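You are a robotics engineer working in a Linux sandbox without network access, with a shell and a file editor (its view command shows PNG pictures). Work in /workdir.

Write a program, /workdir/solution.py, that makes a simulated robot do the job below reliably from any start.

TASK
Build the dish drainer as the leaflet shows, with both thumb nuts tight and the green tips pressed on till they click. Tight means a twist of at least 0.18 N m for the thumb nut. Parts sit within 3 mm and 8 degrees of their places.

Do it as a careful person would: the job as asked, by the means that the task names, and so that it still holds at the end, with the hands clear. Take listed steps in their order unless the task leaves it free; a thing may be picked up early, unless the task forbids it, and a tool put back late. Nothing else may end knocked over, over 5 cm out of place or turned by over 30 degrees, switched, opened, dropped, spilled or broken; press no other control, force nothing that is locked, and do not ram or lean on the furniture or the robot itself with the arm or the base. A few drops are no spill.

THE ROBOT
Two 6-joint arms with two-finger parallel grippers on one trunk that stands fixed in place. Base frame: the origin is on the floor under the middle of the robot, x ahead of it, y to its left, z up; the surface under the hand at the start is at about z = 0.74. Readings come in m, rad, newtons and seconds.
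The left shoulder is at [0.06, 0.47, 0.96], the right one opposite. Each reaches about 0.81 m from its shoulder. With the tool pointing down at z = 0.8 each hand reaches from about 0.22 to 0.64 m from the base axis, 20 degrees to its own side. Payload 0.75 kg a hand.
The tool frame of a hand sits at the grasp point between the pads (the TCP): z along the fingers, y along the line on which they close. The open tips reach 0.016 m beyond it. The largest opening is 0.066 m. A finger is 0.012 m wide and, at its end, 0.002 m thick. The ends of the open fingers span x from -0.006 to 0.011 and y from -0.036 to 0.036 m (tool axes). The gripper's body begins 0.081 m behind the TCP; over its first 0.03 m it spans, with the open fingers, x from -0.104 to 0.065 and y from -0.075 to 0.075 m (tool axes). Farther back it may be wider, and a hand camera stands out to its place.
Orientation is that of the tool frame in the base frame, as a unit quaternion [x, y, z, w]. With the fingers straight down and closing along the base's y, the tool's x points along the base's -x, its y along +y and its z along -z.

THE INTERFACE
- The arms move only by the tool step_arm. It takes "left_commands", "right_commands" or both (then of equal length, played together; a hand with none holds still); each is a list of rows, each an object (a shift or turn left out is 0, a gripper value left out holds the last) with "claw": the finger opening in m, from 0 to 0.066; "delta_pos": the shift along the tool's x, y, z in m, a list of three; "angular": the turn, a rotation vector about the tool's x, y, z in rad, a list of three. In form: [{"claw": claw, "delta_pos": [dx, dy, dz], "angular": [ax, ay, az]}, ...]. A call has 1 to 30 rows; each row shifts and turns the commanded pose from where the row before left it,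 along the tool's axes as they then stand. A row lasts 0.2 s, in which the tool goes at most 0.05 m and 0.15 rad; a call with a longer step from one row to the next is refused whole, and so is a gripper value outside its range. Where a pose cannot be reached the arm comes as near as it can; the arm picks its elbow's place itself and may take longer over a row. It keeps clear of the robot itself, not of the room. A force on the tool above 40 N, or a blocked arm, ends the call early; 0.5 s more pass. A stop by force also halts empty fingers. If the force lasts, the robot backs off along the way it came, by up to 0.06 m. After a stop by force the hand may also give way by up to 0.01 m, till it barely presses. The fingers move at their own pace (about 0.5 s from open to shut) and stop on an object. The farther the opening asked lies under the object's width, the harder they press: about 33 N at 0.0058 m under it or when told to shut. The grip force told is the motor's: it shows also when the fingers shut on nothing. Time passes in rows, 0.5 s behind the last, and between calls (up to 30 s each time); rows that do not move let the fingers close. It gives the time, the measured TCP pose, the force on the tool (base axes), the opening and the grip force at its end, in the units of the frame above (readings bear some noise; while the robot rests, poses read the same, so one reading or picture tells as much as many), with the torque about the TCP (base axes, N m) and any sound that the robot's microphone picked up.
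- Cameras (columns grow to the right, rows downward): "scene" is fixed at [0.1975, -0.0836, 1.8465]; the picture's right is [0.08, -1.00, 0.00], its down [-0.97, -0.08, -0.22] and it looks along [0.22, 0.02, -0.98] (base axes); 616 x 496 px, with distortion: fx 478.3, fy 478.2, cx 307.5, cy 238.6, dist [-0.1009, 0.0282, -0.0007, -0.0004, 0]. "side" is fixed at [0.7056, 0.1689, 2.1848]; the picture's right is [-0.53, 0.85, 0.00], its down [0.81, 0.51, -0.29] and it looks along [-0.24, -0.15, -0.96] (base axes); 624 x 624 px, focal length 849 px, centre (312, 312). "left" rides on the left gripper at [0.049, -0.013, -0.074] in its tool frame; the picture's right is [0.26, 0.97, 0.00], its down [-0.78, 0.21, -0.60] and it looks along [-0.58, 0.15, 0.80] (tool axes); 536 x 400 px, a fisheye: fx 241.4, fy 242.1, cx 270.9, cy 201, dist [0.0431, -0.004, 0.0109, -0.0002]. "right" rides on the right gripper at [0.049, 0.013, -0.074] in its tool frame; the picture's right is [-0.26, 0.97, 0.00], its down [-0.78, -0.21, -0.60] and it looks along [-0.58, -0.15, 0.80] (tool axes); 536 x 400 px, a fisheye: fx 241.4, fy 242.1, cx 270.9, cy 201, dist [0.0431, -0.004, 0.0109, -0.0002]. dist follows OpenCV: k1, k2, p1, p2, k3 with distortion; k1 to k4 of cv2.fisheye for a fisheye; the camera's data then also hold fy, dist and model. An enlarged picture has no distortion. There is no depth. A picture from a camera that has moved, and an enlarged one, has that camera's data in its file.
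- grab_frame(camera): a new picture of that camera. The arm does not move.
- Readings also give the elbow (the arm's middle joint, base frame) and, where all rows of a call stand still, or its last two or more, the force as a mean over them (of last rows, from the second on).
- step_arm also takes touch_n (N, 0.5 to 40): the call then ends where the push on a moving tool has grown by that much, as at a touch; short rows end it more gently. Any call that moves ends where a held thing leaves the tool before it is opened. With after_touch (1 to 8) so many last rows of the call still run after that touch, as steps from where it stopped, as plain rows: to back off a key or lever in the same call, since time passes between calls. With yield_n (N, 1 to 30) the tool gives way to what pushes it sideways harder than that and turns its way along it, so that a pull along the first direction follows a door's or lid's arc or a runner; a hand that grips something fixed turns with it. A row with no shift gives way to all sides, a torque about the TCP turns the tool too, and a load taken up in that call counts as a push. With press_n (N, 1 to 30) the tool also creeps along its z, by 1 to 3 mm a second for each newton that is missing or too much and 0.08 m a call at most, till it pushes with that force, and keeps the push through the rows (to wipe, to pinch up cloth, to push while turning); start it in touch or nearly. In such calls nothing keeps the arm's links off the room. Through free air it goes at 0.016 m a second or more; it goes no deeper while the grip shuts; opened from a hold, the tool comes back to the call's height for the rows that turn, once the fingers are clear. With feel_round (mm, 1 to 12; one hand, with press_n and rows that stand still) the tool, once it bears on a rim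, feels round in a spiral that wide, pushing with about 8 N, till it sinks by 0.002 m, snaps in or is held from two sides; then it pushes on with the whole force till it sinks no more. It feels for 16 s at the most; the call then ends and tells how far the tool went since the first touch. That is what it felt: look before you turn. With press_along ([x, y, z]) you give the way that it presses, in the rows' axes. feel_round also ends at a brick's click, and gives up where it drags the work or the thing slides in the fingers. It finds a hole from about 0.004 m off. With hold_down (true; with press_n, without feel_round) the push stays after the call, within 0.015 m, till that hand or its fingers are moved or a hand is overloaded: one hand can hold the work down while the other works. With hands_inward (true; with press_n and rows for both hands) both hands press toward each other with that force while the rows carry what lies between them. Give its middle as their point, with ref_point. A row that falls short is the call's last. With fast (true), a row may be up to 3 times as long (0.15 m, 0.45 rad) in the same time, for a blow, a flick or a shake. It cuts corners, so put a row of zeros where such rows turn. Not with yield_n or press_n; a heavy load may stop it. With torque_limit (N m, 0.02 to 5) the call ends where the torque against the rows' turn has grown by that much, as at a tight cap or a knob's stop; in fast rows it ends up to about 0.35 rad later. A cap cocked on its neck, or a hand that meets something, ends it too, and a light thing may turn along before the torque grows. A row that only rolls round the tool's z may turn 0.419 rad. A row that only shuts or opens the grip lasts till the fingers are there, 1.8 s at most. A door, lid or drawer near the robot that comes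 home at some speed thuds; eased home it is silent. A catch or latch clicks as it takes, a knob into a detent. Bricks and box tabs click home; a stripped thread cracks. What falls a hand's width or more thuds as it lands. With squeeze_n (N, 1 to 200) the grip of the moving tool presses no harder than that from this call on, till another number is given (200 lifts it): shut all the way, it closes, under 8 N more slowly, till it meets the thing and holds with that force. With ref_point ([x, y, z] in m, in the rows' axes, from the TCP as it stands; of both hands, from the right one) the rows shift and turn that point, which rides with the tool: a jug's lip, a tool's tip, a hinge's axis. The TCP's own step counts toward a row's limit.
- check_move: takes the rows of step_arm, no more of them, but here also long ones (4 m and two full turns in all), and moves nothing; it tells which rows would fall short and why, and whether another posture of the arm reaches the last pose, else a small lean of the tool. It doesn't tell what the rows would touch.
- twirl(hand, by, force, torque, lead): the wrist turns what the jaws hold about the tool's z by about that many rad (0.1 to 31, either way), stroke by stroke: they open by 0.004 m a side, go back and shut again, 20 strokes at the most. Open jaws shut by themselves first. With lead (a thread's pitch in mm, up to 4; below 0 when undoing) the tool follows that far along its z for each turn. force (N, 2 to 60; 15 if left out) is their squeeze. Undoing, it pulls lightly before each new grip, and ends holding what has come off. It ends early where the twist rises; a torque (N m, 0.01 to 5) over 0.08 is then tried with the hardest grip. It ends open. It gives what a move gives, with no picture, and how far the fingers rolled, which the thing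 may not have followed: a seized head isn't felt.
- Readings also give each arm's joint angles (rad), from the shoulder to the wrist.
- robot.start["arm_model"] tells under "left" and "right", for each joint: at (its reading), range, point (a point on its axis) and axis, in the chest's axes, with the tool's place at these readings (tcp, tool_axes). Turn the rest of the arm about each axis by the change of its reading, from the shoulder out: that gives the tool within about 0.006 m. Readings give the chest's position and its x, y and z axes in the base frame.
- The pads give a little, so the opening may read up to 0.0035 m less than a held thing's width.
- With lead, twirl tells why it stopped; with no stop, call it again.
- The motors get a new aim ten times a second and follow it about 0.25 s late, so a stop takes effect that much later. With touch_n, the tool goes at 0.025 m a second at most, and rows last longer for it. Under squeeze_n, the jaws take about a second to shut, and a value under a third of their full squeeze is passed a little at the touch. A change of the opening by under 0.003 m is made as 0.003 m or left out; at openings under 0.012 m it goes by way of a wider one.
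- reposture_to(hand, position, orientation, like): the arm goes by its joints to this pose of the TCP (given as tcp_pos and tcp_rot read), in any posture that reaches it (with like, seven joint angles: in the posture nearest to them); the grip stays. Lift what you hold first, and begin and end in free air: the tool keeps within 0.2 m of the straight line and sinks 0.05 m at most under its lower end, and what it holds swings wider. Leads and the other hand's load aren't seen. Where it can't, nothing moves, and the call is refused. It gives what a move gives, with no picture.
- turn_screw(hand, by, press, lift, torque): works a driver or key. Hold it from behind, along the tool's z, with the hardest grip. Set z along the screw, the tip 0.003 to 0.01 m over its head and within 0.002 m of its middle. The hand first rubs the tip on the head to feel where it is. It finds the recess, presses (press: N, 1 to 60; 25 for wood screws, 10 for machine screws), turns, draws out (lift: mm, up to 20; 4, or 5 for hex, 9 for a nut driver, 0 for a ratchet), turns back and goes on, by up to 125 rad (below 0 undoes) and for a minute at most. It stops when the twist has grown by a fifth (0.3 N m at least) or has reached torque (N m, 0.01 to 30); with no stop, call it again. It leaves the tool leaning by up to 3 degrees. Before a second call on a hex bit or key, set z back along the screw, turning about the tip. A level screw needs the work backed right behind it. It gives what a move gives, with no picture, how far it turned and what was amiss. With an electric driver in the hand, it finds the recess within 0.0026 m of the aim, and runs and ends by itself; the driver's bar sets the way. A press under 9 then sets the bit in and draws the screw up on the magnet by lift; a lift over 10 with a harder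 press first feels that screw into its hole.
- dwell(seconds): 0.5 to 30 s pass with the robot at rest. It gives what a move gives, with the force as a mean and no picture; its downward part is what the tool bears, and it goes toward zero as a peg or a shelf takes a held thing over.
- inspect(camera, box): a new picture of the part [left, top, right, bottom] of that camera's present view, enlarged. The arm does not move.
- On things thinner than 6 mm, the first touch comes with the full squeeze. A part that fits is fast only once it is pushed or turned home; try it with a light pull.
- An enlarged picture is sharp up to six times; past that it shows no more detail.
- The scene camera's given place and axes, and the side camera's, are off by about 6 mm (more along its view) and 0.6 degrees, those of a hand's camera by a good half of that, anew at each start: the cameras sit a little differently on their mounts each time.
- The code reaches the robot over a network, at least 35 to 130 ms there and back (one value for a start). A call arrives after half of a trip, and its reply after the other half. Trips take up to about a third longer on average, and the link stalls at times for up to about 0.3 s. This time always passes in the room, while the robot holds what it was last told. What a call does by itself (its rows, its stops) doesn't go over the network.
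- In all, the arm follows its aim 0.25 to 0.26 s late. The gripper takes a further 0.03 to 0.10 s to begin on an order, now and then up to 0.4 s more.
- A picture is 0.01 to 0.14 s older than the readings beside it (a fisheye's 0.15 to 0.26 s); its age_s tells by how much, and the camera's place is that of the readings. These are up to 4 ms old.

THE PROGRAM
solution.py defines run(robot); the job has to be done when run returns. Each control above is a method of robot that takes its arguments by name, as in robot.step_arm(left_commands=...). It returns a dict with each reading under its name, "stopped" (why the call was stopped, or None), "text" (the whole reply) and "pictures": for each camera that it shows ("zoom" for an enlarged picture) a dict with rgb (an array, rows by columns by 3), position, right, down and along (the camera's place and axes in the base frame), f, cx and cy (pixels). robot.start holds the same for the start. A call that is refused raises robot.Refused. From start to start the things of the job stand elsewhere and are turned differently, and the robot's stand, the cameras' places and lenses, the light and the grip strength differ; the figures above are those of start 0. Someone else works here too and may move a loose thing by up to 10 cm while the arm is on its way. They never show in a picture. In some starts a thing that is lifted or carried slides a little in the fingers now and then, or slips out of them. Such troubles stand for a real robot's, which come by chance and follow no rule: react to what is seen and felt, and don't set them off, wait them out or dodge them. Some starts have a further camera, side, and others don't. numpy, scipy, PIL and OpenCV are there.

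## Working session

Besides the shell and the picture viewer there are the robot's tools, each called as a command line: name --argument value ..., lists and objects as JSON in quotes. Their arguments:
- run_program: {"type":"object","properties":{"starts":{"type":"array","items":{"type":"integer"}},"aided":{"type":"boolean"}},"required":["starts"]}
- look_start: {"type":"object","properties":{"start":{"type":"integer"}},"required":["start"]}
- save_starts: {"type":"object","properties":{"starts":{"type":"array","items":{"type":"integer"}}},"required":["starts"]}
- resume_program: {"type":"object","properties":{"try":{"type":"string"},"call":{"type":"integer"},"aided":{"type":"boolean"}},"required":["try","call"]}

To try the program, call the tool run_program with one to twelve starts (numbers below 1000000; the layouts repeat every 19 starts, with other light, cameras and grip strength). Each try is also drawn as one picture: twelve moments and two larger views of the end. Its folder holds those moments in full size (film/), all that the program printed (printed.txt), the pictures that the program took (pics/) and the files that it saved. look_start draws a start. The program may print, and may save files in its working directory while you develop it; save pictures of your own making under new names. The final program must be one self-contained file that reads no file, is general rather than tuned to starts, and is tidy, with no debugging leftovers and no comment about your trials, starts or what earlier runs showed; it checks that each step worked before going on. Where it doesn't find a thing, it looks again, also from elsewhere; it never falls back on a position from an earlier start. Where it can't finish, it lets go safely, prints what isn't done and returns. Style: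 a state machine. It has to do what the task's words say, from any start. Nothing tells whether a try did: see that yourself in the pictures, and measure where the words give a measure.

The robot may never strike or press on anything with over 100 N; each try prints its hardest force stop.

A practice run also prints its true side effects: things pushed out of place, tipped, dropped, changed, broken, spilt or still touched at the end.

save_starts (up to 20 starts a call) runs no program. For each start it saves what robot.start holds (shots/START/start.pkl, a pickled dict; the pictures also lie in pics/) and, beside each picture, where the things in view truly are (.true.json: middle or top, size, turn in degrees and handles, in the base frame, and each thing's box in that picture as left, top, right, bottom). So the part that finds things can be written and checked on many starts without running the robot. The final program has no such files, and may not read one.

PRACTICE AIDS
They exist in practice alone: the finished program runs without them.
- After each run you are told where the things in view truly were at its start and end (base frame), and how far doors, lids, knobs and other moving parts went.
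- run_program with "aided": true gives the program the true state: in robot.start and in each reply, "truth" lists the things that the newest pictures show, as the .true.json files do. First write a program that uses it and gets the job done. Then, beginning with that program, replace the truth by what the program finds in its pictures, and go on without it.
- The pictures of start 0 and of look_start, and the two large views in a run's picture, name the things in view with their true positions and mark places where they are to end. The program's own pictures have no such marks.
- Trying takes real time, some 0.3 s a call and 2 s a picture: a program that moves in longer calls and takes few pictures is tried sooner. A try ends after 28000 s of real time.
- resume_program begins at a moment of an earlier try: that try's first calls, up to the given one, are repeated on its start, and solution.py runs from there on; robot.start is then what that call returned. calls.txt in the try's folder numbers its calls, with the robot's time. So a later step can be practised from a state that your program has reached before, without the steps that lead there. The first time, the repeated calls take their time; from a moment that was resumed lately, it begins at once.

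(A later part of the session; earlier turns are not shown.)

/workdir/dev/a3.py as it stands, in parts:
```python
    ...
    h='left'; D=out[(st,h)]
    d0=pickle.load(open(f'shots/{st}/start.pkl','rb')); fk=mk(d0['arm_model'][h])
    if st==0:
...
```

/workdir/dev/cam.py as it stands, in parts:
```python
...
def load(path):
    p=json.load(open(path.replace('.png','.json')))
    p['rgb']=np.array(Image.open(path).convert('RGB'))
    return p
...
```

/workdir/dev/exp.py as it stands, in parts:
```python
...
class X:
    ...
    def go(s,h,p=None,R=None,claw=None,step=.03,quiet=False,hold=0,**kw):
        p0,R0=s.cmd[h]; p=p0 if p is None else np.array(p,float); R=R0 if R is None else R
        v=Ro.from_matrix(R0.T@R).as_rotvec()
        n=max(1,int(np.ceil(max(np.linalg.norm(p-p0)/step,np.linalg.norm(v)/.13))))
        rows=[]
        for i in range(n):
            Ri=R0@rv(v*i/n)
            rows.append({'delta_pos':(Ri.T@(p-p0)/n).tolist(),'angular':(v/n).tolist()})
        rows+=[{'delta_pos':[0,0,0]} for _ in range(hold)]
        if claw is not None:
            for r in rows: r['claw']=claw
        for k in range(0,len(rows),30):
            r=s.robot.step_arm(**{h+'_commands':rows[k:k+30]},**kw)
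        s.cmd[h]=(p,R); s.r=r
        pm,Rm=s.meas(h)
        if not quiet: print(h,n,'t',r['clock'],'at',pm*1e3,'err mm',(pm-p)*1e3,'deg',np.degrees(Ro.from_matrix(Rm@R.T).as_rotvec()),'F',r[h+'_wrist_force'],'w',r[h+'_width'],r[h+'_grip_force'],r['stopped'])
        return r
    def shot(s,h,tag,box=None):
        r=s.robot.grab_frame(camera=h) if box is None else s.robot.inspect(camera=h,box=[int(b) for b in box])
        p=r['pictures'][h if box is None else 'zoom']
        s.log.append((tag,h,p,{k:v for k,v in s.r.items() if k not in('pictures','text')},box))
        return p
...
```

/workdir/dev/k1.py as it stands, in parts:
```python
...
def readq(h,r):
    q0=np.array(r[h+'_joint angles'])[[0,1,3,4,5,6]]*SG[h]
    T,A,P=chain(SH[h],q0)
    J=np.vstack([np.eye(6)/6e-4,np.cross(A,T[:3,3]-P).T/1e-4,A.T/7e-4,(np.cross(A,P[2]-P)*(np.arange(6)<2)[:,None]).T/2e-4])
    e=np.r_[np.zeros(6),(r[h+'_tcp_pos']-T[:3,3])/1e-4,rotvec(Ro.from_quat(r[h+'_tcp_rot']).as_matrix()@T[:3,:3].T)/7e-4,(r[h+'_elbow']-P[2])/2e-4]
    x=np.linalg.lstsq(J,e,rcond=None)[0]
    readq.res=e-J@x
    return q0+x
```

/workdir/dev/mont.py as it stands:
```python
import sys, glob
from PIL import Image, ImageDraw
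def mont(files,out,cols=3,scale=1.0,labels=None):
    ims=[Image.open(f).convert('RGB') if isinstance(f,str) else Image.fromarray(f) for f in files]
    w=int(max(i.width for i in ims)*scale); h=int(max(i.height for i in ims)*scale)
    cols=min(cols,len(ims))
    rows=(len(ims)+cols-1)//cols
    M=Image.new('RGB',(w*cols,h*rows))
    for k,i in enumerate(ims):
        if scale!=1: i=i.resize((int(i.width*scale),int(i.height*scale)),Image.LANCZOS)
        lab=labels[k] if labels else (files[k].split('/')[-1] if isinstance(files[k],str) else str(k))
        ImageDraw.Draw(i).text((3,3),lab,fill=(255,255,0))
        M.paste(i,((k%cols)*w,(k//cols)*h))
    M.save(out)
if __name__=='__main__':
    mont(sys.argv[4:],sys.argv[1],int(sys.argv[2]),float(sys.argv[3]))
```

```bash
mkdir -p /workdir/src; cd /workdir; cat > src/a_geom.py <<'E'
import itertools

import cv2
import numpy as np
from scipy.spatial import ConvexHull
from scipy.spatial.transform import Rotation

# ---------------------------------------------------------------- geometry

MM = 1e-3
DEG = np.pi / 180
UP = np.array([0., 0., 1.])


def rot(v):
    return Rotation.from_rotvec(v).as_matrix()


def rotvec(R):
    return Rotation.from_matrix(R).as_rotvec()


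def Rx(a):
    c, s = np.cos(a), np.sin(a)
    return np.array([[1, 0, 0], [0, c, -s], [0, s, c]])


def Ry(a):
    c, s = np.cos(a), np.sin(a)
    return np.array([[c, 0, s], [0, 1, 0], [-s, 0, c]])


def Rz(a):
    c, s = np.cos(a), np.sin(a)
    return np.array([[c, -s, 0], [s, c, 0], [0, 0, 1]])


def pose(p=(0, 0, 0), R=None):
    T = np.eye(4)
    T[:3, 3] = p
    if R is not None:
        T[:3, :3] = R
    return T


def mm(x=0., y=0., z=0., R=None):
    """A pose whose shift is given in millimetres."""
    return pose(np.array([x, y, z]) * MM, R)


def inv(T):
    return pose(-T[:3, :3].T @ T[:3, 3], T[:3, :3].T)


def at(T, points):
    return np.asarray(points, float) @ T[:3, :3].T + T[:3, 3]


def norm(v):
    return np.linalg.norm(v, axis=-1)


def unit(v):
    return v / np.maximum(norm(v), 1e-12)[..., None]


def yaw_of(T):
    return np.arctan2(T[1, 0], T[0, 0])


def wrap(angle, period=2 * np.pi):
    return (angle + period / 2) % period - period / 2


def twisted(T, twist, about):
    """T shifted by twist[:3] and turned by twist[3:] about a point."""
    return pose(about + twist[:3], rot(twist[3:])) @ pose(-about) @ T


def twist_between(A, B, about):
    D = B @ inv(A)
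    return np.r_[at(D, about) - about, rotvec(D[:3, :3])]


def blend(A, B, share):
    return twisted(A, share * twist_between(A, B, A[:3, 3]), A[:3, 3])


E
cat > src/b_shapes.py <<'E'
# ---------------------------------------------------------------- shapes (mm)

# Colours as (log red/green, log blue/green).
WOOD, TEAL, GREEN, GREY = (.25, -.45), (-.17, -.05), (-.42, -.46), (.02, -.02)
SMOOTH, CREASE, RIM = 0, 1, 2


class Shape:
    """Points on a body's edges, each with its two faces' normals, and the body's convex pieces."""

    def __init__(self, edges=np.zeros((0, 16)), hulls=()):
        self.edges, self.hulls = edges, list(hulls)

    def __add__(self, other):
        return Shape(np.vstack([self.edges, other.edges]), self.hulls + other.hulls)

    def moved(self, T):
        edges = self.edges.copy()
        edges[:, :12] = (edges[:, :12].reshape(-1, 3) @ T[:3, :3].T).reshape(-1, 12)
        edges[:, :3] += T[:3, 3]
        return Shape(edges, [hull @ inv(T) for hull in self.hulls])


def join(shapes):
    return sum(shapes, Shape())


def disc(radius, z, n=36):
    a = np.arange(n) * 2 * np.pi / n
    return np.stack([radius * np.cos(a), radius * np.sin(a), np.full(n, z)], 1)


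def oblong(width, depth, radius, z, n=4):
    ring = []
    for k, (sx, sy) in enumerate([(1, 1), (-1, 1), (-1, -1), (1, -1)]):
        for a in (k + np.linspace(0, 1, n if radius else 1)) * np.pi / 2:
            ring.append([sx * (width / 2 - radius) + radius * np.cos(a),
                         sy * (depth / 2 - radius) + radius * np.sin(a), z])
    return np.array(ring)


def edge_points(starts, ends, faces_a, faces_b, colour, step, kind=None):
    rows = []
    for a, b, na, nb in zip(*(np.reshape(x, (-1, 3)) for x in (starts, ends, faces_a, faces_b))):
        length = norm(b - a)
        count = max(1, round(length / step))
        sort = kind or (CREASE if na @ nb < .5 else SMOOTH)
        for t in (np.arange(count) + .5) / count:
            rows.append(np.r_[(a + t * (b - a)) * MM, unit(b - a), na, nb, sort,
                              min(1., length / count / step), colour])
    return np.array(rows)


def solid(points):
    """A convex piece that only hides things or stands in the way."""
    planes = ConvexHull(np.reshape(points, (-1, 3)) * MM).equations
    return Shape(hulls=[np.unique(planes.round(6), axis=0)])


def block(width, depth, low, high):
    return solid([oblong(width, depth, 0, low), oblong(width, depth, 0, high)])


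def loft(rings, colour, step=3., convex=True):
    """The skin over a stack of rings, closed at both ends."""
    rings = np.array(rings, float)
    ahead = np.roll(rings, -1, 1)
    sides = unit(np.cross(ahead[1:] - rings[:-1], rings[1:] - ahead[:-1]))
    caps = [np.tile(unit(np.cross(r, np.roll(r, -1, 0)).sum(0)), (1, len(r), 1)) for r in rings[[0, -1]]]
    faces = np.concatenate([-caps[0], sides, caps[1]])
    edges = np.vstack([edge_points(rings[:-1], rings[1:], np.roll(sides, 1, 1), sides, colour, step),
                       edge_points(rings, ahead, faces[:-1], faces[1:], colour, step)])
    stride = max(1, rings.shape[1] // 12)
    return Shape(edges, solid(rings[:, ::stride]).hulls if convex else [])


def lathe(profile, colour, step=3.):
    return loft([disc(r, z) for r, z in profile], colour, step)


def bevelled(width, depth, low, high, radius, colour, step=3.):
    insets = [(.9, low), (.3, low + .3 * radius), (0, low + radius),
              (0, high - radius), (.3, high - .3 * radius), (.9, high)]
    return loft([oblong(width - 2 * k * radius, depth - 2 * k * radius, (1 - k) * radius, z)
                 for k, z in insets], colour, step)


def rim(ring, hole, colour, step=3.):
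    """The border of a lit top face, round a hole or round the outside."""
    ahead = np.roll(ring, -1, 0)
    wall = unit(np.cross(ahead - ring, UP)) * (-1 if hole else 1)
    return Shape(edge_points(ring, ahead, np.tile(UP, (len(ring), 1)), wall, colour, step, RIM))


def pierces(hulls, eye, points, margin):
    """Which of the sight lines from the eye to the points pass through a convex piece."""
    hit = np.zeros(len(points), bool)
    for planes in hulls:
        start = planes[:, :3] @ eye + planes[:, 3] - margin
        rate = (points - eye) @ planes[:, :3].T
        t = -start / np.where(np.abs(rate) < 1e-12, 1e-12, rate)
        enter = np.where(rate < 0, t, 0).max(1)
        leave = np.where(rate >= 0, t, 1).min(1)
        hit |= np.maximum(enter, 0) < np.minimum(leave, 1)
    return hit


E
cat > src/c_parts.py <<'E'
# The boards' frames lie in their top faces: x to the robot's right, y away from it.
POST_HOLES = {'left': (-150, 85), 'right': (35, 85)}
HOOP_PLACES = [(u, -30) for u in (-5, -40, -75, -110, -145)]
PEG_HOLES = [(50, -15), (130, -15), (50, -82), (130, -82)]
POCKET = (115, 66)


def make_base():
    holes = [disc(4.55, 0, 16) + (u, v + side, 0) for u, v in HOOP_PLACES for side in (-45, 45)]
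    holes += [disc(7.3, 0, 20) + (*place, 0) for place in PEG_HOLES]
    holes += [oblong(14.6, 14.6, 0, 0) + (*place, 0) for place in POST_HOLES.values()]
    return (join(rim(ring, True, WOOD, 2.5) for ring in holes)
            + rim(oblong(77, 57, 0, 0) + (*POCKET, 0), True, WOOD, 6)
            + rim(oblong(340, 220, 12, 0), False, WOOD, 9) + block(336, 216, -25, -1))


def make_tray(width=230, depth=270, r=12):
    return loft([oblong(width, depth, r, -20), oblong(width, depth, r, 0)], TEAL, 8)


def make_peg(r=7, shoulder=102, rs=4.5, top=112):
    return lathe([(r, 0), (r, shoulder)], WOOD, 4) + lathe([(rs, shoulder), (rs, top)], WOOD)


def make_post(w=14, bevel=1., shoulder=126, rs=3, top=146):
    return bevelled(w, w, 0, shoulder, bevel, WOOD, 4) + lathe([(rs, shoulder), (rs, top)], GREY)


def make_rail(length=215, w=24, h=12, r=4, hole=4):
    return (loft([oblong(length, w, r, 0), oblong(length, w, r, h)], WOOD, 5)
            + join(rim(disc(hole, h, 16) + (x, 0, 0), True, WOOD, 1.5) for x in (-92.5, 92.5)))


def make_nut(r=15, h=15, rt=13, hs=13):
    return lathe([(r, 0), (r, hs), (rt, h)], GREY)


def make_tip(r=10.5, hs=15, rt=6.5, h=23):
    return lathe([(r, 0), (r, hs), (rt, h)], GREEN, 2)


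def make_cup(w=76, d=56, h=80, wall=2.5):
    outside = loft([oblong(w, d, 0, 0), oblong(w, d, 0, h)], GREEN, 5)
    return outside + rim(oblong(w - 2 * wall, d - 2 * wall, 0, h), True, GREEN, 5)


def make_divider(w=49, t=3, h=76, tw=32, tt=12, tl=80, top=100, bevel=2.):
    return loft([oblong(t, w, 0, 0), oblong(t, w, 0, h)], GREY, 4) + bevelled(tt, tw, tl, top, bevel, GREY)


def make_hoop(r=4, half=45, bar=90, bend=14, sw=12, sl=44, sh=12, bevel=2.):
    arc = np.linspace(0, np.pi / 2, 6)
    path = [(-half, 0, 0)] + [(bend * (1 - np.cos(a)) - half, bar - bend * (1 - np.sin(a)), a) for a in arc]
    path.append((-sl / 2, bar, np.pi / 2))
    tube = loft([disc(r, 0, 24) @ Rx(-a).T + (0, y, z) for y, z, a in path], GREY, 4, convex=False)
    tube += block(1.6 * r, 1.6 * r, 0, bar).moved(mm(y=-half))
    return tube + tube.moved(mm(R=Rz(np.pi))) + bevelled(sw, sl, bar - sh / 2, bar + sh / 2, bevel, GREEN)


BASE, TRAY, PEG, POST, RAIL = make_base(), make_tray(), make_peg(), make_post(), make_rail()
NUT, TIP, CUP, DIVIDER, HOOP = make_nut(), make_tip(), make_cup(), make_divider(), make_hoop()


E
cat > src/d_view.py <<'E'
# ---------------------------------------------------------------- pictures

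def camera_pose(picture):
    u, _, vt = np.linalg.svd(np.array([picture[k] for k in ('right', 'down', 'along')], float).T)
    return pose(picture['position'], u @ vt)


class View:
    """A picture with its lens. Points and twists are in the camera's frame."""

    def __init__(self, picture, camera):
        self.camera = camera
        self.rgb = np.asarray(picture['rgb'], np.float32)
        self.size = np.array(self.rgb.shape[1::-1])
        self.focal = np.array([picture['f'], picture.get('fy', picture['f'])])
        self.centre = np.array([picture['cx'], picture['cy']])
        self.model, self.dist = picture.get('model'), picture.get('dist')
        self.blurred = {}

    def pixels(self, points):
        xy, z = points[..., :2], points[..., 2:]
        if self.model == 'fisheye':
            r = np.maximum(norm(xy)[..., None], 1e-12)
            angle = np.arctan2(r, z)
            xy = xy * angle * np.polyval([*self.dist[3::-1], 1], angle ** 2) / r
        else:
            xy = xy / np.maximum(z, 1e-3)
            if self.model:
                k1, k2, p1, p2, k3 = self.dist
                r2 = np.minimum(norm(xy)[..., None] ** 2, 1.)
                xy = xy * (np.polyval([k3, k2, k1, 1], r2) + 2 * (xy @ [p2, p1])[..., None]) + r2 * [p2, p1]
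        return xy * self.focal + self.centre

    def shows(self, uv, border=4):
        inside = np.all((uv > border) & (uv < self.size - 1 - border), -1)
        if self.model == 'fisheye':
            inside &= norm(uv - self.centre) < .51 * self.size[0] - border
        return inside

    def colours(self, uv, blur):
        if blur not in self.blurred:
            self.blurred[blur] = cv2.GaussianBlur(self.rgb, (0, 0), blur)
        uv = uv.astype(np.float32)
        return cv2.remap(self.blurred[blur], uv[..., 0], uv[..., 1], cv2.INTER_LINEAR,
                         borderMode=cv2.BORDER_REPLICATE)


def likeness(rgb, colour):
    """How well pixels match a colour, from 0 to 1, whatever their brightness."""
    chroma = np.log((rgb[..., ::2] + 4) / (rgb[..., 1:2] + 4))
    return np.exp(-(norm(chroma - colour) / .3) ** 4)


class Outline:
    """The edges of a shape that a view should show, with the shape at T before the camera."""

    def __init__(self, view, shape, T, hulls):
        self.view = view
        eye = inv(T)[:3, 3]
        E = shape.edges
        facing = np.stack([((eye - E[:, :3]) * E[:, k:k + 3]).sum(1) > 0 for k in (6, 9)], 1)
        border = facing[:, 0] != facing[:, 1]
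        keep = np.where(E[:, 12] == RIM, facing[:, 0], border | (facing[:, 0] & (E[:, 12] == CREASE)))
        E, border = E[keep], border[keep]
        points = at(T, E[:, :3])
        uv = view.pixels(points)
        keep = view.shows(uv)
        keep[keep] = ~(pierces(shape.hulls, eye, E[keep, :3], -.5 * MM)
                       | pierces(hulls, np.zeros(3), points[keep], .3 * MM))
        E, border, self.points, self.uv = E[keep], border[keep], points[keep], uv[keep]
        self.lit, self.colour = E[:, 12] == RIM, E[:, 14:]
        self.weight = E[:, 13] * np.where(border | self.lit, 1, .3)
        outward = np.where(self.lit[:, None], E[:, 9:12], E[:, 6:9] + E[:, 9:12])
        along, across = (view.pixels(self.points + 1e-4 * d @ T[:3, :3].T) - self.uv for d in (E[:, 3:6], outward))
        normal = unit(along[:, ::-1] * [1, -1])
        self.normal = normal * np.where((across * normal).sum(1) < 0, -1, 1)[:, None]

    def jacobian(self, about):
        """How far each edge moves outward, in pixels, with a twist about a point."""
        slope = np.stack([((self.view.pixels(self.points + d) - self.uv) * self.normal).sum(1)
                          for d in 1e-5 * np.eye(3)], 1) / 1e-5
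        return np.hstack([slope, np.cross(self.points - about, slope)])

    def contrast(self, inner, outer, pick):
        step = np.where(self.lit[pick, None], np.maximum((inner - outer).mean(-1), 0), norm(inner - outer) / 1.7)
        return step / (np.maximum(inner.mean(-1), outer.mean(-1)) + 15)

    def rate(self, twists, about, blur):
        """How well the picture bears out each of these twists of the shape, from 0 to 1."""
        total = np.cumsum(self.weight)
        pick = np.searchsorted(total, (np.arange(70) + .5) / 70 * total[-1])
        points, reach = self.points[pick, None], (1 + blur) * self.normal[pick, None]
        lever = np.cross(twists[:, 3:], points - about)
        uv = self.view.pixels(points + twists[:, :3] + lever + .5 * np.cross(twists[:, 3:], lever))
        inner, outer = self.view.colours(uv - reach, blur), self.view.colours(uv + reach, blur)
        match, beyond = (likeness(c, self.colour[pick, None]) for c in (inner, outer))
        edge = np.tanh(self.contrast(inner, outer, pick) / .2) * (.2 + .8 * match) * (1 - .3 * beyond)
        return (edge * self.view.shows(uv)).mean(0)

    def offsets(self, reach):
        """The distance in pixels to the likeliest edge near each point, and how clear that edge is."""
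        s = np.arange(-reach - 3.5, reach + 3.6, .5)
        line = self.view.colours(self.uv[:, None] + s[:, None] * self.normal[:, None], .7)
        level = line.mean(-1)
        step = line[:, :-4] - line[:, 4:]
        slope = np.where(self.lit[:, None], step.mean(-1), norm(step) / 1.7)
        before, here, after = slope[:, 2:-4], slope[:, 3:-3], slope[:, 4:-2]
        offset = s[5:-5] + .25 * (before - after) / np.minimum(before - 2 * here + after, -1e-6)
        clarity = here / (np.maximum(level[:, 1:-9], level[:, 9:-1]) + 15)
        clarity *= (here >= before) & (here > after) * (clarity > .025)
        clarity = np.minimum(clarity / .12, 1) * (.15 + .85 * likeness(line[:, 1:-9], self.colour[:, None]))
        best = np.arange(len(line)), (clarity * np.exp(-(np.clip(offset, -99, 99) / reach) ** 2)).argmax(1)
        return np.clip(offset[best], -99, 99), clarity[best]


def fit_shape(view, shape, T, hulls, about, spread, rng):
    """Fits a shape expected at T, within the covariance spread of twists about a point.

    Returns the twist found, its information matrix, the share of the outline that was
    confirmed and the length of that outline, or None if too little of the shape is in view.
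    """
    outline = Outline(view, shape, T, hulls)
    if outline.weight.sum() < 5:
        return None
    spread = spread + 1e-12 * np.eye(6)
    root, firmness = np.linalg.cholesky(spread), np.linalg.inv(spread)
    doubt = np.percentile(norm(outline.jacobian(about) @ root), 75)
    guesses, width = np.zeros((1, 6)), 1.2
    while doubt * width > 1.5:
        count = int(np.clip(60 * doubt * width, 600, 8000))
        guesses = np.vstack([guesses, guesses[np.arange(count) % len(guesses)] + width * rng.normal(size=(count, 6))])
        blur = float(np.clip(np.round(doubt * width / 8), 1, 5))
        score = outline.rate(guesses @ root.T, about, blur) - .003 * norm(guesses) ** 2
        guesses, width = guesses[np.argsort(-score)[:20]], width * .35
    twist = root @ guesses[0]
    noise = .25 * np.sqrt(max(1., view.focal[0] / 400))
    for reach in (6, 4, 3, 2.5, 2.5):
        outline = Outline(view, shape, twisted(T, twist, about), hulls)
        if outline.weight.sum() < 5:
            return None
        offset, clarity = outline.offsets(reach)
        J = outline.jacobian(about + twist[:3])
        trust = outline.weight * clarity / (noise ** 2 * max(1., outline.weight.sum() / 25))
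        change = np.zeros(6)
        for k in range(5):
            tolerance = max(.5 * reach * .8 ** k, 3 * noise)
            w = trust / (1 + ((offset - J @ change) / tolerance) ** 2) ** 2
            info = J.T @ (J * w[:, None])
            change = np.linalg.solve(info + firmness, J.T @ (w * offset) - firmness @ twist)
        twist = np.r_[twist[:3] + change[:3], rotvec(rot(change[3:]) @ rot(twist[3:]))]
    confirmed = (np.abs(offset - J @ change) < 4 * noise) * np.minimum(2 * clarity, 1)
    return twist, info, confirmed @ outline.weight / outline.weight.sum(), outline.weight.sum()


E
cat > src/e_world.py <<'E'
# ---------------------------------------------------------------- the arms' kinematics

UPPER_ARM, FOREARM, HAND = np.array([.05955, 0, .3]), .3, .1998
JOINT_LOW = np.array([-3., -1.75, .42, -3., -1.75, -3.])
JOINT_HIGH = np.array([3., 1.18, 2.9, 3., 2.12, 3.])
DOWN = np.diag([-1., 1., -1.])


def chain(shoulder, q):
    """The tool's pose, the joints' axes and a point on each axis."""
    waist = Rz(q[0])
    elbow = shoulder + waist @ Ry(q[1]) @ UPPER_ARM
    forearm = waist @ Ry(q[1] + q[2]) @ Rz(q[3])
    wrist = elbow + forearm[:, 2] * FOREARM
    R = forearm @ Ry(q[4]) @ Rz(q[5])
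    axes = np.array([UP, waist[:, 1], waist[:, 1], forearm[:, 2], forearm[:, 1], R[:, 2]])
    return pose(wrist + R[:, 2] * HAND, R), axes, np.array([shoulder, shoulder, elbow, wrist, wrist, wrist])


def joint_twists(shoulder, q, about):
    _, axes, points = chain(shoulder, q)
    return np.vstack([np.cross(axes, about - points).T, axes.T])


def solve_joints(shoulder, T, near):
    """The joint angles nearest to the given ones that put the tool at T, or None."""
    wrist = T[:3, 3] - T[:3, 2] * HAND - shoulder
    upper, crank = norm(UPPER_ARM), np.arctan2(UPPER_ARM[0], UPPER_ARM[2])
    cosine = (wrist @ wrist - upper ** 2 - FOREARM ** 2) / (2 * upper * FOREARM)
    if abs(cosine) > 1:
        return None
    bend = np.arccos(cosine)
    lift = np.arccos(wrist[2] / norm(wrist)) - np.arctan2(FOREARM * np.sin(bend), upper + FOREARM * cosine)
    waist = np.arctan2(wrist[1], wrist[0])
    R = (Rz(waist) @ Ry(lift + bend)).T @ T[:3, :3]
    q = np.array([waist, lift - crank, bend + crank, np.arctan2(R[1, 2], R[0, 2]),
                  np.arccos(np.clip(R[2, 2], -1, 1)), np.arctan2(R[2, 1], -R[2, 0])])
    flipped = q * [1, 1, 1, 1, -1, 1] + [0, 0, 0, np.pi, 0, np.pi]
    return min((near + wrap(option - near) for option in (q, flipped)), key=lambda x: np.abs(x - near).sum())


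def gravity_torques(shoulder, q):
    T, axes, points = chain(shoulder, q)
    links = [(1., (points[1] + points[2]) / 2, 2), (.8, (points[2] + points[3]) / 2, 3),
             (.9, .55 * points[3] + .45 * T[:3, 3], 6)]
    return sum(-9.8 * mass * (np.cross(centre - points, UP) * axes).sum(1) * (np.arange(6) < joints)
               for mass, centre, joints in links)


# ---------------------------------------------------------------- where everything is

def spreads(shift, turn):
    """Standard deviations of a pose, from millimetres and degrees."""
    return np.r_[np.broadcast_to(shift, 3) * MM, np.broadcast_to(turn, 3) * DEG]


class Body:
    """A rigid thing at the pose T in its parent's frame: the room (None), another body or a hand."""

    def __init__(self, name, shape, parent, T):
        self.name, self.shape, self.parent, self.T = name, shape, parent, T

    def pose(self):
        return self.parent.pose() @ self.T if self.parent else self.T

    def correct(self, change):
        self.T = self.T @ pose(change[:3], rot(change[3:]))

    def twists(self, about):
        T = self.pose()
        R = T[:3, :3]
        return np.block([[R, np.cross(R.T, about - T[:3, 3]).T], [np.zeros((3, 3)), R]])


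class World:
    """One Kalman filter over the arms' reading errors, the cameras' mounts and all bodies' poses."""

    def __init__(self):
        self.slots, self.P = {}, np.zeros((0, 0))
        self.rng = np.random.default_rng(0)

    def add(self, item, spread):
        n = len(self.P)
        self.slots[item] = slice(n, n + len(spread))
        self.P = np.pad(self.P, (0, len(spread)))
        self.loosen(item, spread)
        return item

    def loosen(self, item, spread):
        slot = self.slots[item]
        self.P[slot, slot] += np.diag(np.square(spread))

    def forget(self, item, spread):
        slot = self.slots[item]
        self.P[slot], self.P[:, slot] = 0, 0
        self.loosen(item, spread)

    def twists(self, item, about):
        """How the state moves an item, as twists about a point of the room."""
        G = np.zeros((6, len(self.P)))
        while item:
            G[:, self.slots[item]] = item.twists(about)
            item = item.parent
        return G

    def attach(self, body, parent, spread):
        """Hands a body over to another parent where it is; spread is how far it may shift meanwhile."""
        T, slot = body.pose(), self.slots[body]
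        F = np.eye(len(self.P))
        F[slot] = np.linalg.solve(body.twists(T[:3, 3]), self.twists(body, T[:3, 3]) - self.twists(parent, T[:3, 3]))
        self.P = F @ self.P @ F.T
        body.parent, body.T = parent, inv(parent.pose()) @ T if parent else T
        self.loosen(body, spread)

    def put(self, body, parent, T, spread):
        body.parent, body.T = parent, T
        self.forget(body, spread)

    def relative(self, body, camera, about):
        """The body's pose before a camera, and how the state twists it about a point of that frame."""
        C = camera.pose()
        point = at(C, about)
        return inv(C) @ body.pose(), np.kron(np.eye(2), C[:3, :3].T) @ (self.twists(body, point) - self.twists(camera, point))

    def hiding(self, body, camera):
        """The convex pieces of everything but this body, in a camera's frame."""
        C = camera.pose()
        frames = [(other.shape, inv(other.pose()) @ C) for other in self.slots if other is not body and other.shape]
        return [hull @ T for shape, T in frames for hull in shape.hulls]

    def observe(self, view, body, need=.5, slack=None, shape=None):
        """Looks for a body in a view, and corrects the state if that share of its outline is there."""
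        shape = shape or body.shape
        about = at(inv(view.camera.pose()) @ body.pose(), shape.edges[:, :3].mean(0))
        before = self.P.copy()
        if slack is not None:
            self.loosen(body, slack)
        T, G = self.relative(body, view.camera, about)
        S = G @ self.P @ G.T + 1e-12 * np.eye(6)
        found = fit_shape(view, shape, T, self.hiding(body, view.camera), about, S, self.rng)
        if found is None or found[2] < need:
            self.P = before
            return False
        twist, info = found[:2]
        seen, gain = twisted(T, twist, about), self.P @ np.linalg.solve(S, G).T
        for _ in range(3):
            change = gain @ twist_between(inv(view.camera.pose()) @ body.pose(), seen, about)
            for item, slot in self.slots.items():
                item.correct(change[slot])
        self.P = self.P - gain @ (S - np.linalg.solve(np.eye(6) + S @ info, S)) @ gain.T
        self.P = (self.P + self.P.T) / 2
        return True


E
cat > src/f_arm.py <<'E'
# ---------------------------------------------------------------- the arms

def make_fingers(width):
    """The two fingers at this opening, in the tool's frame."""
    rings = [[(x, y, z) for x, y in ((-half, 0), (half, 0), (half, thick), (-half, thick))]
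             for z, half, thick in ((16, 6, 2.5), (-55, 22, 26))]
    finger = solid(np.array(rings) + (0, width / 2 / MM, 0))
    return finger + finger.moved(mm(R=Rz(np.pi)))


class Arm:
    """One arm: its readings, the errors in them, and its moves in true poses."""

    OFFSET = np.array([1.5, 1.5, 2, 3, 2, 2]) * DEG
    SAG = np.array([0, .002, .005, .005, .008, 0])
    PLAY = np.array([.5, .5, .7, 1.2, 1.2, 1.5]) * 1e-3
    FRICTION = np.array([1.5, 15, 8, 4.5, 6, 3.5]) * 1e-3

    def __init__(self, robot, world, side):
        self.robot, self.world, self.side, self.parent = robot, world, side, None
        self.sign = 1 if side == 'left' else -1
        model, chest = robot.start['arm_model'][side], np.array(robot.start['chest position'])
        self.shoulder = np.array([.06, .47 * self.sign, .96])
        self.errors = np.zeros((3, 6))
        world.add(self, np.r_[self.OFFSET, self.SAG, self.PLAY])
        self.q, self.bias, self.claw = None, np.zeros(6), .066
        self.read(robot.start)
        self.command = self.forward(self.q)
        self.aim = self.q.copy()
        picture = robot.start['pictures'][side]
        self.lens = View(picture, None)
        self.camera = world.add(Body(side, None, self, inv(self.command) @ camera_pose(picture)), spreads(3.5, .4))

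    def forward(self, q):
        return chain(self.shoulder, q)[0]

    def read(self, reply):
        """Takes the joint angles that agree best with all of a reply's readings."""
        value = {key: np.array(reply[f'{self.side}_{key}'], float)
                 for key in ('joint angles', 'tcp_pos', 'tcp_rot', 'elbow', 'width', 'grip_force')}
        q = value['joint angles'][[0, 1, 3, 4, 5, 6]] * [-self.sign, 1, 1, -self.sign, 1, -self.sign]
        T, _, points = chain(self.shoulder, q)
        told = pose(value['tcp_pos'], Rotation.from_quat(value['tcp_rot']).as_matrix())
        J = np.vstack([np.eye(6), joint_twists(self.shoulder, q, T[:3, 3]),
                       joint_twists(self.shoulder, q, points[2])[:3] * (np.arange(6) < 2)])
        misfit = np.r_[np.zeros(6), twist_between(T, told, T[:3, 3]), value['elbow'] - points[2]]
        noise = np.repeat([6e-4, 1e-4, 7e-4, 2e-4], [6, 3, 3, 3])
        q = q + np.linalg.lstsq(J / noise[:, None], misfit / noise, rcond=None)[0]
        if self.q is not None:
            self.renew_play(np.exp(-np.maximum(np.abs(q - self.q) - .002, 0).sum() / .6))
        self.q, self.torques = q, gravity_torques(self.shoulder, q)
        self.width, self.grip = float(value['width']), float(value['grip_force'])
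        self.shape = make_fingers(self.width)

    def renew_play(self, kept):
        """The part of the reading error that no model explains changes as the arm moves."""
        slot = self.world.slots[self]
        play = slice(slot.stop - 6, slot.stop)
        self.errors[2] *= kept
        self.world.P[play] *= kept
        self.world.P[:, play] *= kept
        self.world.P[play, play] += np.diag(self.PLAY ** 2 * (1 - kept ** 2))

    def error(self, torques):
        return self.errors[0] + self.errors[1] * torques + self.errors[2]

    def joints(self):
        return self.q + self.error(self.torques)

    def pose(self):
        return self.forward(self.joints())

    def correct(self, change):
        self.errors += change.reshape(3, 6)

    def twists(self, about):
        J = joint_twists(self.shoulder, self.joints(), about)
        return np.hstack([J, J * self.torques, J])

    def reading_for(self, T, near=None):
        """The joint readings at which the tool truly is at T, or None if it cannot get there."""
        q = solve_joints(self.shoulder, T, self.q if near is None else near)
        if q is None:
            return None
        q = q - self.error(gravity_torques(self.shoulder, q))
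        return q if np.all((q > JOINT_LOW) & (q < JOINT_HIGH)) else None

    def rows(self, aims):
        """The rows that take the command through these joint angles."""
        rows = []
        for aim in aims:
            goal = self.forward(aim)
            step = inv(self.command) @ goal
            rows.append({'claw': self.claw, 'delta_pos': step[:3, 3].tolist(), 'angular': rotvec(step[:3, :3]).tolist()})
            self.command, self.aim = goal, aim
        return rows

    def send(self, aims, **options):
        for first in range(0, len(aims), 30):
            reply = self.robot.step_arm(**{f'{self.side}_commands': self.rows(aims[first:first + 30])}, **options)
            self.read(reply)
        return reply

    def sweep(self, start, goal, pace=.035):
        """Joint angles from start to goal, spaced within a row's limits."""
        path = np.linspace(start, goal, 9)
        poses = [self.forward(q) for q in path]
        steps = [twist_between(A, B, A[:3, 3]) for A, B in zip(poses, poses[1:])]
        count = 8 * max(max(norm(s[:3]) / pace, norm(s[3:]) / .13) for s in steps)
        return list(np.linspace(start, goal, int(count) + 2)[1:])

    def go(self, T, pace=.035, rest=1):
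        goal = self.reading_for(T) + self.bias
        return self.send(self.sweep(self.aim, goal, pace) + [goal] * rest)

    def look(self, points=None, margin=1.3):
        """A new view from the hand's camera, enlarged on these points of the room if any are given."""
        if points is None:
            return View(self.robot.grab_frame(camera=self.side)['pictures'][self.side], self.camera)
        uv = self.lens.pixels(at(inv(self.camera.pose()), points))
        half = np.clip(np.ptp(uv, axis=0).max() * margin / 2 + 8, 45, 190)
        middle = np.clip((uv.min(0) + uv.max(0)) / 2, half, self.lens.size - half)
        box = np.r_[middle - half, middle + half].astype(int).tolist()
        return View(self.robot.inspect(camera=self.side, box=box)['pictures']['zoom'], self.camera)


E
cat > dev/build.sh <<'E'
#!/bin/bash
cd /workdir; cat src/*.py > dev/lib.py; python3 -c "import sys,time; sys.path.insert(0,'dev'); t=time.time(); import lib; print('built',len(open('dev/lib.py').read().splitlines()),'lines, import %.1fs'%(time.time()-t))"
E
chmod +x dev/build.sh; dev/build.sh
cat > dev/dbg.py <<'E'
import sys; sys.path.insert(0,'/workdir/dev')
import lib, numpy as np, cv2, pickle
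from lib import *
from PIL import Image
from mont import mont
np.set_printoptions(precision=2, suppress=True, linewidth=170)
LAST={}
_fit=lib.fit_shape
def fit_spy(view,shape,T,hulls,about,spread,rng):
    r=_fit(view,shape,T,hulls,about,spread,rng)
    LAST.update(view=view,shape=shape,T=T,hulls=hulls,about=about,r=r,S=spread)
    return r
lib.fit_shape=fit_spy
def overlay(im,view,shape,T,hulls=(),col=None,sc=1):
    o=Outline(view,shape,T,hulls)
    if not len(o.uv): return im
    off,cl=o.offsets(2.5)
    for u,d,c in zip(o.uv,off,cl):
        u=(u+.5)*sc-.5
        cv2.circle(im,(int(u[0]*16),int(u[1]*16)),13,col or ((0,255,255) if abs(d)<1 and c>.25 else (255,0,0)),-1,cv2.LINE_AA,4)
    return im
def canvas(view,sc=1):
    return np.ascontiguousarray(cv2.resize(view.rgb.astype(np.uint8),None,fx=sc,fy=sc,interpolation=cv2.INTER_CUBIC))
def last_overlay(im=None,sc=1):
    L=LAST; im=canvas(L['view'],sc) if im is None else im
    T=L['T'] if L['r'] is None else twisted(L['T'],L['r'][0],L['about'])
    return overlay(im,L['view'],L['shape'],T,L['hulls'],sc=sc)
def last_text():
    r=LAST['r']
    return 'none' if r is None else 'sh %.2f n %d d %s %s'%(r[2],r[3],(r[0][:3]*1e3).round(1),(r[0][3:]/DEG).round(1))
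def xyy(T): return '(%.1f %.1f %.1f | %.2f tilt %.2f)'%(*(T[:3,3]*1e3),yaw_of(T)/DEG,np.arccos(min(1,abs(T[2,2])))/DEG)
E
cat > dev/t1.py <<'E'
from dbg import *
import time,json
ims=[]
for st in range(19):
    s=pickle.load(open(f'/workdir/shots/{st}/start.pkl','rb')); w=World()
    if st==0: print([k for k in s], s['arm_model']['left']['point'])
    p=s['pictures']['scene']; cam=w.add(Body('scene',None,None,camera_pose(p)),spreads((6,6,9),.6)); v=View(p,cam)
    t=time.time(); im=canvas(v); out=[]
    for n,sh,y,z in(('base',BASE,0,765),('L',TRAY,320,760),('R',TRAY,-320,760)):
        if n!='base': y+=base.T[1,3]/MM
        b=w.add(Body(n,sh,None,mm(450,y,z,Rz(-np.pi/2))),spreads((60,60,1),(.05,.05,7)))
        if n=='base': base=b
        ok=w.observe(v,b,need=.3); last_overlay(im); out.append('%s %.2f %s'%(n,LAST['r'][2],xyy(b.T)[:-11]))
    tr=[x for x in json.load(open(f'/workdir/shots/{st}/pics/000_scene.true.json'))['things'] if 'base' in x['name']][0]
    print(st,'%.1fs'%(time.time()-t),*out,tr['centre'][:2],tr['yaw']); ims.append(im)
mont(ims[:12],'/workdir/pics/m.png',4,.8)
E
cd dev; python3 t1.py
```

```text
built 692 lines, import 0.7s
['stopped', 'text', 'clock', 'left_tcp_pos', 'left_tcp_rot', 'left_wrist_force', 'left_ft_torque', 'left_width', 'left_grip_force', 'left_joint angles', 'left_elbow', 'right_tcp_pos', 'right_tcp_rot', 'right_wrist_force', 'right_ft_torque', 'right_width', 'right_grip_force', 'right_joint angles', 'right_elbow', 'chest position', 'chest axes', 'pictures', 'arm_model'] [[0.06, 0.47, -0.048], [0.06, 0.47, 0.0], [0.06, 0.47, 0.0], [0.191, 0.2697, 0.1905], [0.2989, 0.1046, 0.2232], [0.3529, 0.022, 0.2395], [0.3518, 0.0237, 0.1348]]
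0 0.3s base 0.70 (458.4 8.3 765.0 | -87.54 L 0.71 (484.1 352.8 759.4 | -89.94 R 0.76 (450.5 -307.7 760.0 | -89.22 [0.457, 0.007] -87.0
1 0.3s base 1.00 (404.4 22.7 765.0 | -93.07 L 0.86 (436.8 332.2 760.3 | -90.74 R 0.77 (433.3 -324.1 759.5 | -90.76 [0.4, 0.015] -92.0
2 0.2s base 1.00 (403.1 14.2 765.0 | -82.64 L 0.75 (438.1 338.7 759.8 | -93.74 R 0.93 (433.1 -309.2 760.0 | -89.86 [0.4, 0.008] -83.0
3 0.2s base 0.70 (462.3 10.1 765.0 | -90.19 L 0.87 (423.9 325.1 760.3 | -89.45 R 0.78 (404.8 -326.1 760.3 | -93.08 [0.466, 0.003] -91.0
4 0.3s base 0.60 (443.2 13.9 765.1 | -93.45 L 0.84 (433.3 322.3 760.2 | -90.61 R 0.81 (403.4 -327.3 760.2 | -87.94 [0.448, 0.014] -93.0
5 0.3s base 0.98 (445.2 -1.5 765.1 | -94.93 L 0.95 (425.2 324.4 760.0 | -90.16 R 0.76 (425.8 -336.0 759.6 | -89.20 [0.45, 0.0] -95.0
6 0.3s base 0.99 (448.1 -109.3 765.1 | -89.01 L 0.87 (481.4 235.5 759.5 | -86.66 R 0.64 (475.4 -422.0 759.0 | -87.18 [0.443, -0.111] -89.0
7 0.3s base 0.62 (448.8 -104.8 765.0 | -93.34 L 0.75 (480.1 223.0 759.5 | -89.01 R 0.64 (474.5 -428.3 760.4 | -90.13 [0.447, -0.104] -94.0
8 0.3s base 0.97 (460.2 -44.9 765.1 | -83.19 L 0.95 (486.7 277.9 760.1 | -89.86 R 0.77 (486.5 -362.5 759.5 | -90.12 [0.45, -0.046] -83.0
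9 0.3s base 0.94 (403.6 5.6 765.0 | -92.07 L 0.75 (424.1 333.7 760.0 | -97.91 R 0.91 (399.0 -332.3 759.8 | -89.39 [0.416, 0.001] -93.0
10 0.2s base 0.86 (449.3 -48.3 765.0 | -93.25 L 0.96 (436.8 280.2 759.9 | -83.57 R 0.81 (431.9 -399.3 759.7 | -90.21 [0.449, -0.042] -93.0
11 0.3s base 0.58 (456.2 -45.6 765.0 | -95.46 L 0.84 (485.2 284.0 760.2 | -93.53 R 0.55 (456.4 -384.5 759.9 | -94.00 [0.456, -0.05] -95.0
12 0.3s base 0.99 (423.2 0.4 765.0 | -96.05 L 0.83 (427.3 327.7 759.5 | -89.66 R 0.60 (402.0 -290.8 759.6 | -89.78 [0.424, -0.002] -96.0
13 0.2s base 0.70 (429.6 12.4 765.0 | -92.66 L 0.71 (416.8 329.8 760.2 | -89.61 R 0.91 (411.8 -324.0 760.1 | -96.28 [0.436, 0.008] -93.0
14 0.3s base 0.99 (491.7 2.4 765.0 | -96.61 L 0.94 (541.2 333.9 759.9 | -91.61 R 0.72 (540.5 -322.5 759.7 | -88.01 [0.481, 0.002] -97.0
15 0.3s base 0.97 (510.2 -49.4 764.9 | -88.39 L 0.93 (473.8 264.7 760.0 | -90.54 R 0.67 (460.0 -381.4 760.0 | -88.52 [0.517, -0.037] -88.0
16 0.3s base 0.99 (412.1 5.7 765.1 | -96.74 L 0.83 (441.0 329.0 760.5 | -90.20 R 0.64 (429.4 -322.8 759.3 | -89.77 [0.402, 0.003] -97.0
17 0.3s base 0.98 (413.2 -62.3 765.0 | -89.19 L 0.82 (434.9 261.6 760.3 | -91.12 R 0.63 (424.2 -391.5 760.2 | -81.51 [0.415, -0.054] -89.0
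18 0.3s base 0.62 (509.2 -38.1 764.9 | -97.72 L 0.73 (494.6 282.9 759.8 | -91.49 R 0.54 (490.9 -376.5 759.9 | -90.71 [0.5, -0.042] -98.0
```

View /workdir/pics/m.png

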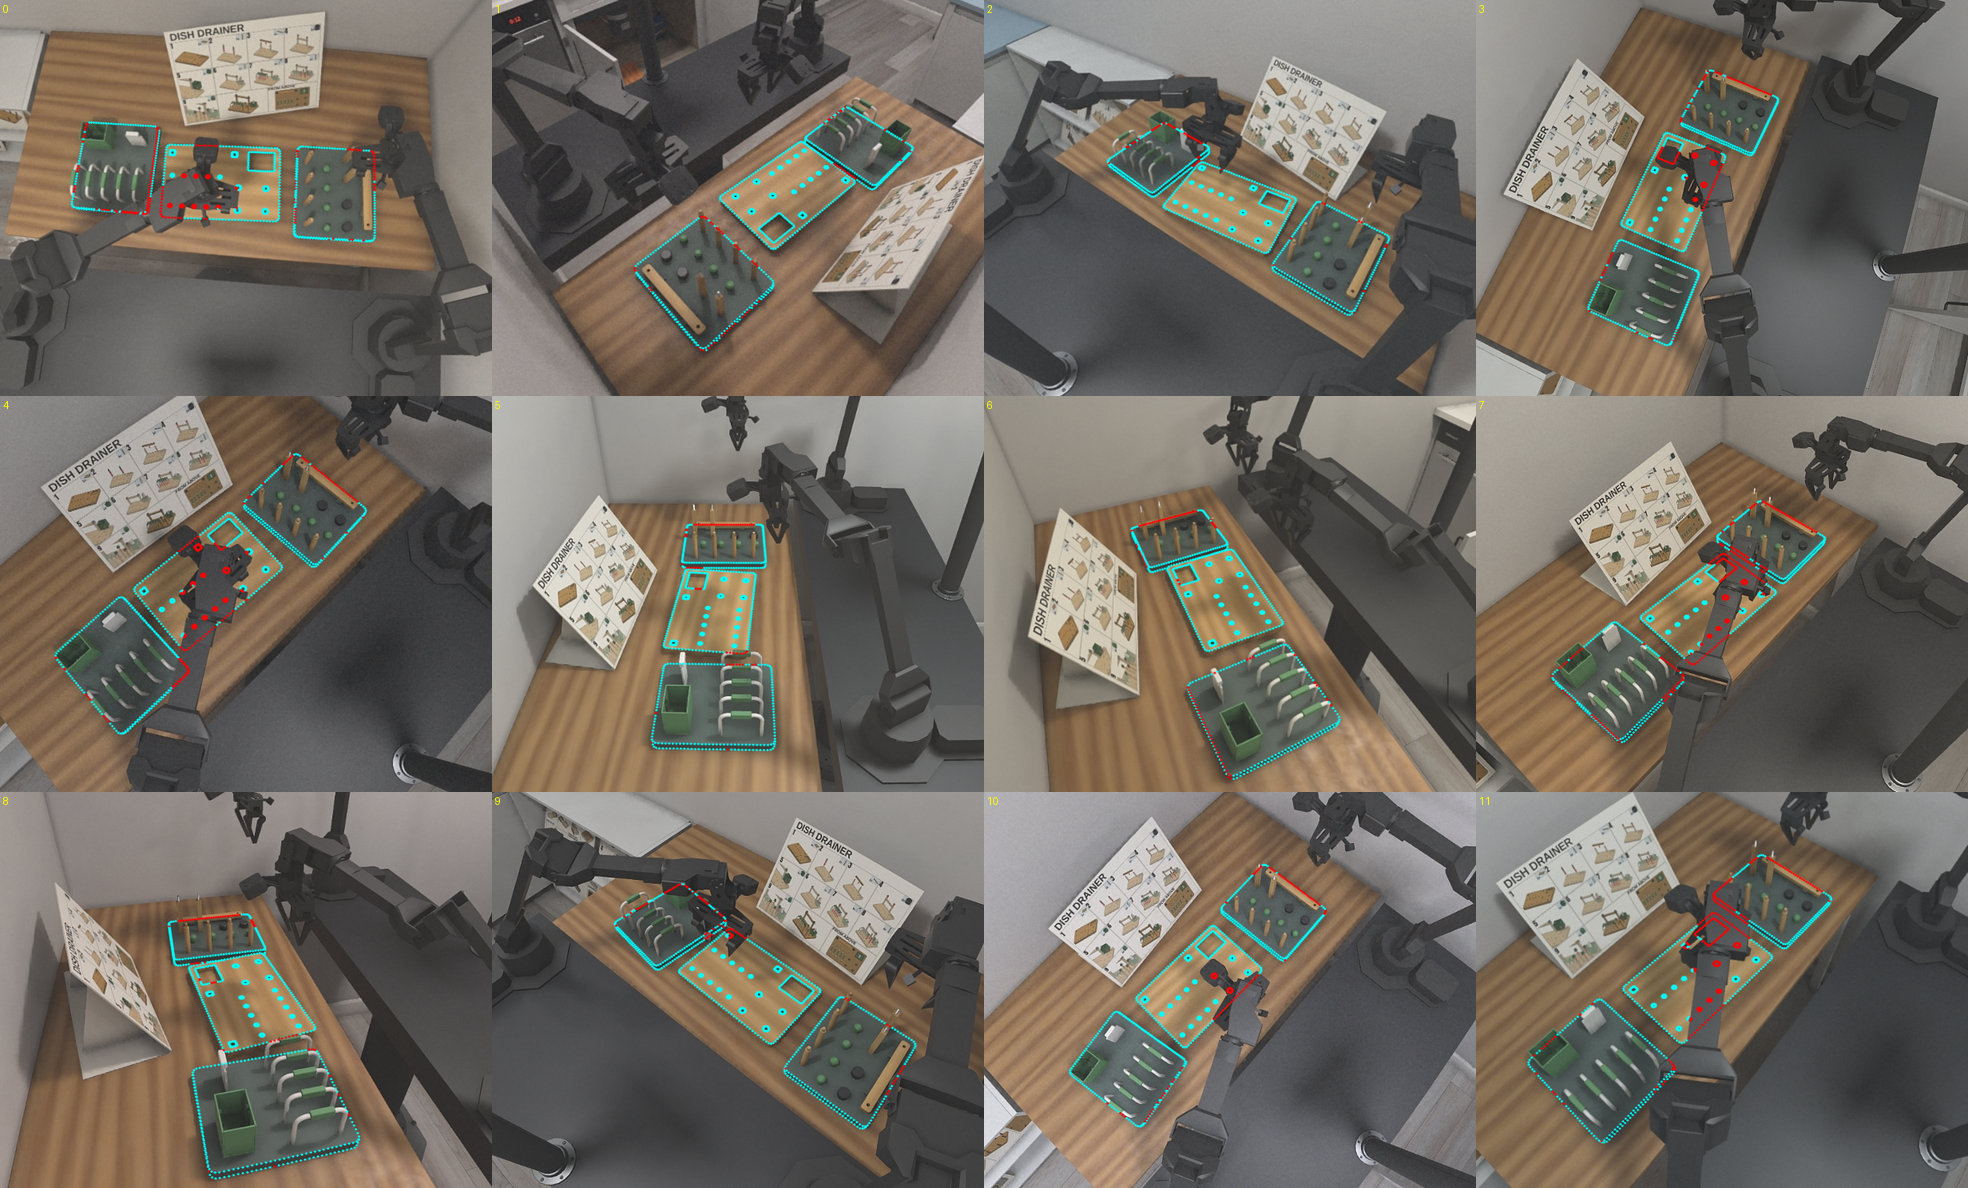

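```bash
cd /workdir/dev; cat > t2.py <<'E'
from dbg import *
import json
ims=[]
for st in range(19):
    s=pickle.load(open(f'/workdir/shots/{st}/start.pkl','rb')); w=World()
    p=s['pictures']['scene']; cam=w.add(Body('scene',None,None,camera_pose(p)),spreads((6,6,9),.6)); v=View(p,cam)
    th=json.load(open(f'/workdir/shots/{st}/pics/000_scene.true.json'))['things']
    b=th[0]; B=w.add(Body('b',BASE,None,mm(b['centre'][0]*1e3,b['centre'][1]*1e3,765,Rz(b['yaw']*DEG))),spreads(.3,(.01,.01,.3)))
    w.observe(v,B,.3); im=canvas(v,2); o=[]
    for n,y in(('L',320),('R',-320)):
        t=w.add(Body(n,TRAY,None,mm(450,y+B.T[1,3]/MM,760,Rz(-np.pi/2))),spreads((60,60,.1),(.05,.05,7)))
        w.observe(v,t,.3); last_overlay(im,2)
        for x in th[1:]:
            q=at(inv(t.T),x['centre'])*1e3
            if abs(q[0])<140: o.append('%s(%.0f,%.0f)'%(x['name'].split()[-1][:2],q[0],q[1]))
    if st<7: print(st,*o)
    if st==0: ims.append(im[250:620,130:1000])
mont(ims,'/workdir/pics/m.png',1,1.5)
E
python3 t2.py
```

```text
0 ho(-84,-62) ho(-40,-62) ho(4,-62) ho(48,-63) ho(92,-63) cu(-48,78) di(67,74) pe(-85,-99) pe(-86,-37) pe(-88,25) pe(-88,87) po(26,98) po(28,38) ra(88,-1) ti(-28,-108)
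1 ho(-91,-60) ho(-47,-60) ho(-3,-60) ho(41,-60) ho(85,-60) cu(-56,80) di(59,77) pe(-86,-91) pe(-85,-29) pe(-85,33) pe(-86,95) po(29,103) po(30,43) ra(90,2) ti(-29,-102)
2 ho(-90,-62) ho(-46,-62) ho(-2,-62) ho(42,-61) ho(87,-61) cu(-56,78) di(60,76) pe(-85,-95) pe(-85,-33) pe(-85,29) pe(-85,91) po(30,100) po(30,40) ra(90,0) ti(-28,-105)
3 ho(-90,-61) ho(-46,-61) ho(-2,-61) ho(42,-61) ho(86,-61) cu(-55,79) di(60,76) pe(-83,-94) pe(-84,-32) pe(-84,29) pe(-85,91) po(31,101) po(31,41) ra(91,1) ti(-27,-105)
4 ho(-89,-59) ho(-45,-59) ho(-1,-59) ho(43,-60) ho(87,-59) cu(-55,81) di(60,77) pe(-86,-95) pe(-85,-33) pe(-85,29) pe(-85,91) po(30,100) po(30,40) ra(90,-1) ti(-28,-105)
5 ho(-90,-61) ho(-46,-61) ho(-2,-61) ho(42,-61) ho(86,-61) cu(-55,79) di(60,76) pe(-85,-95) pe(-84,-33) pe(-84,29) pe(-85,91) po(31,100) po(31,40) ra(90,1) ti(-27,-105)
6 ho(-91,-57) ho(-47,-58) ho(-2,-57) ho(42,-58) ho(86,-57) cu(-55,83) di(60,79) pe(-84,-95) pe(-84,-33) pe(-85,30) pe(-84,91) po(30,101) po(30,41) ra(90,0) ti(-27,-105)
```

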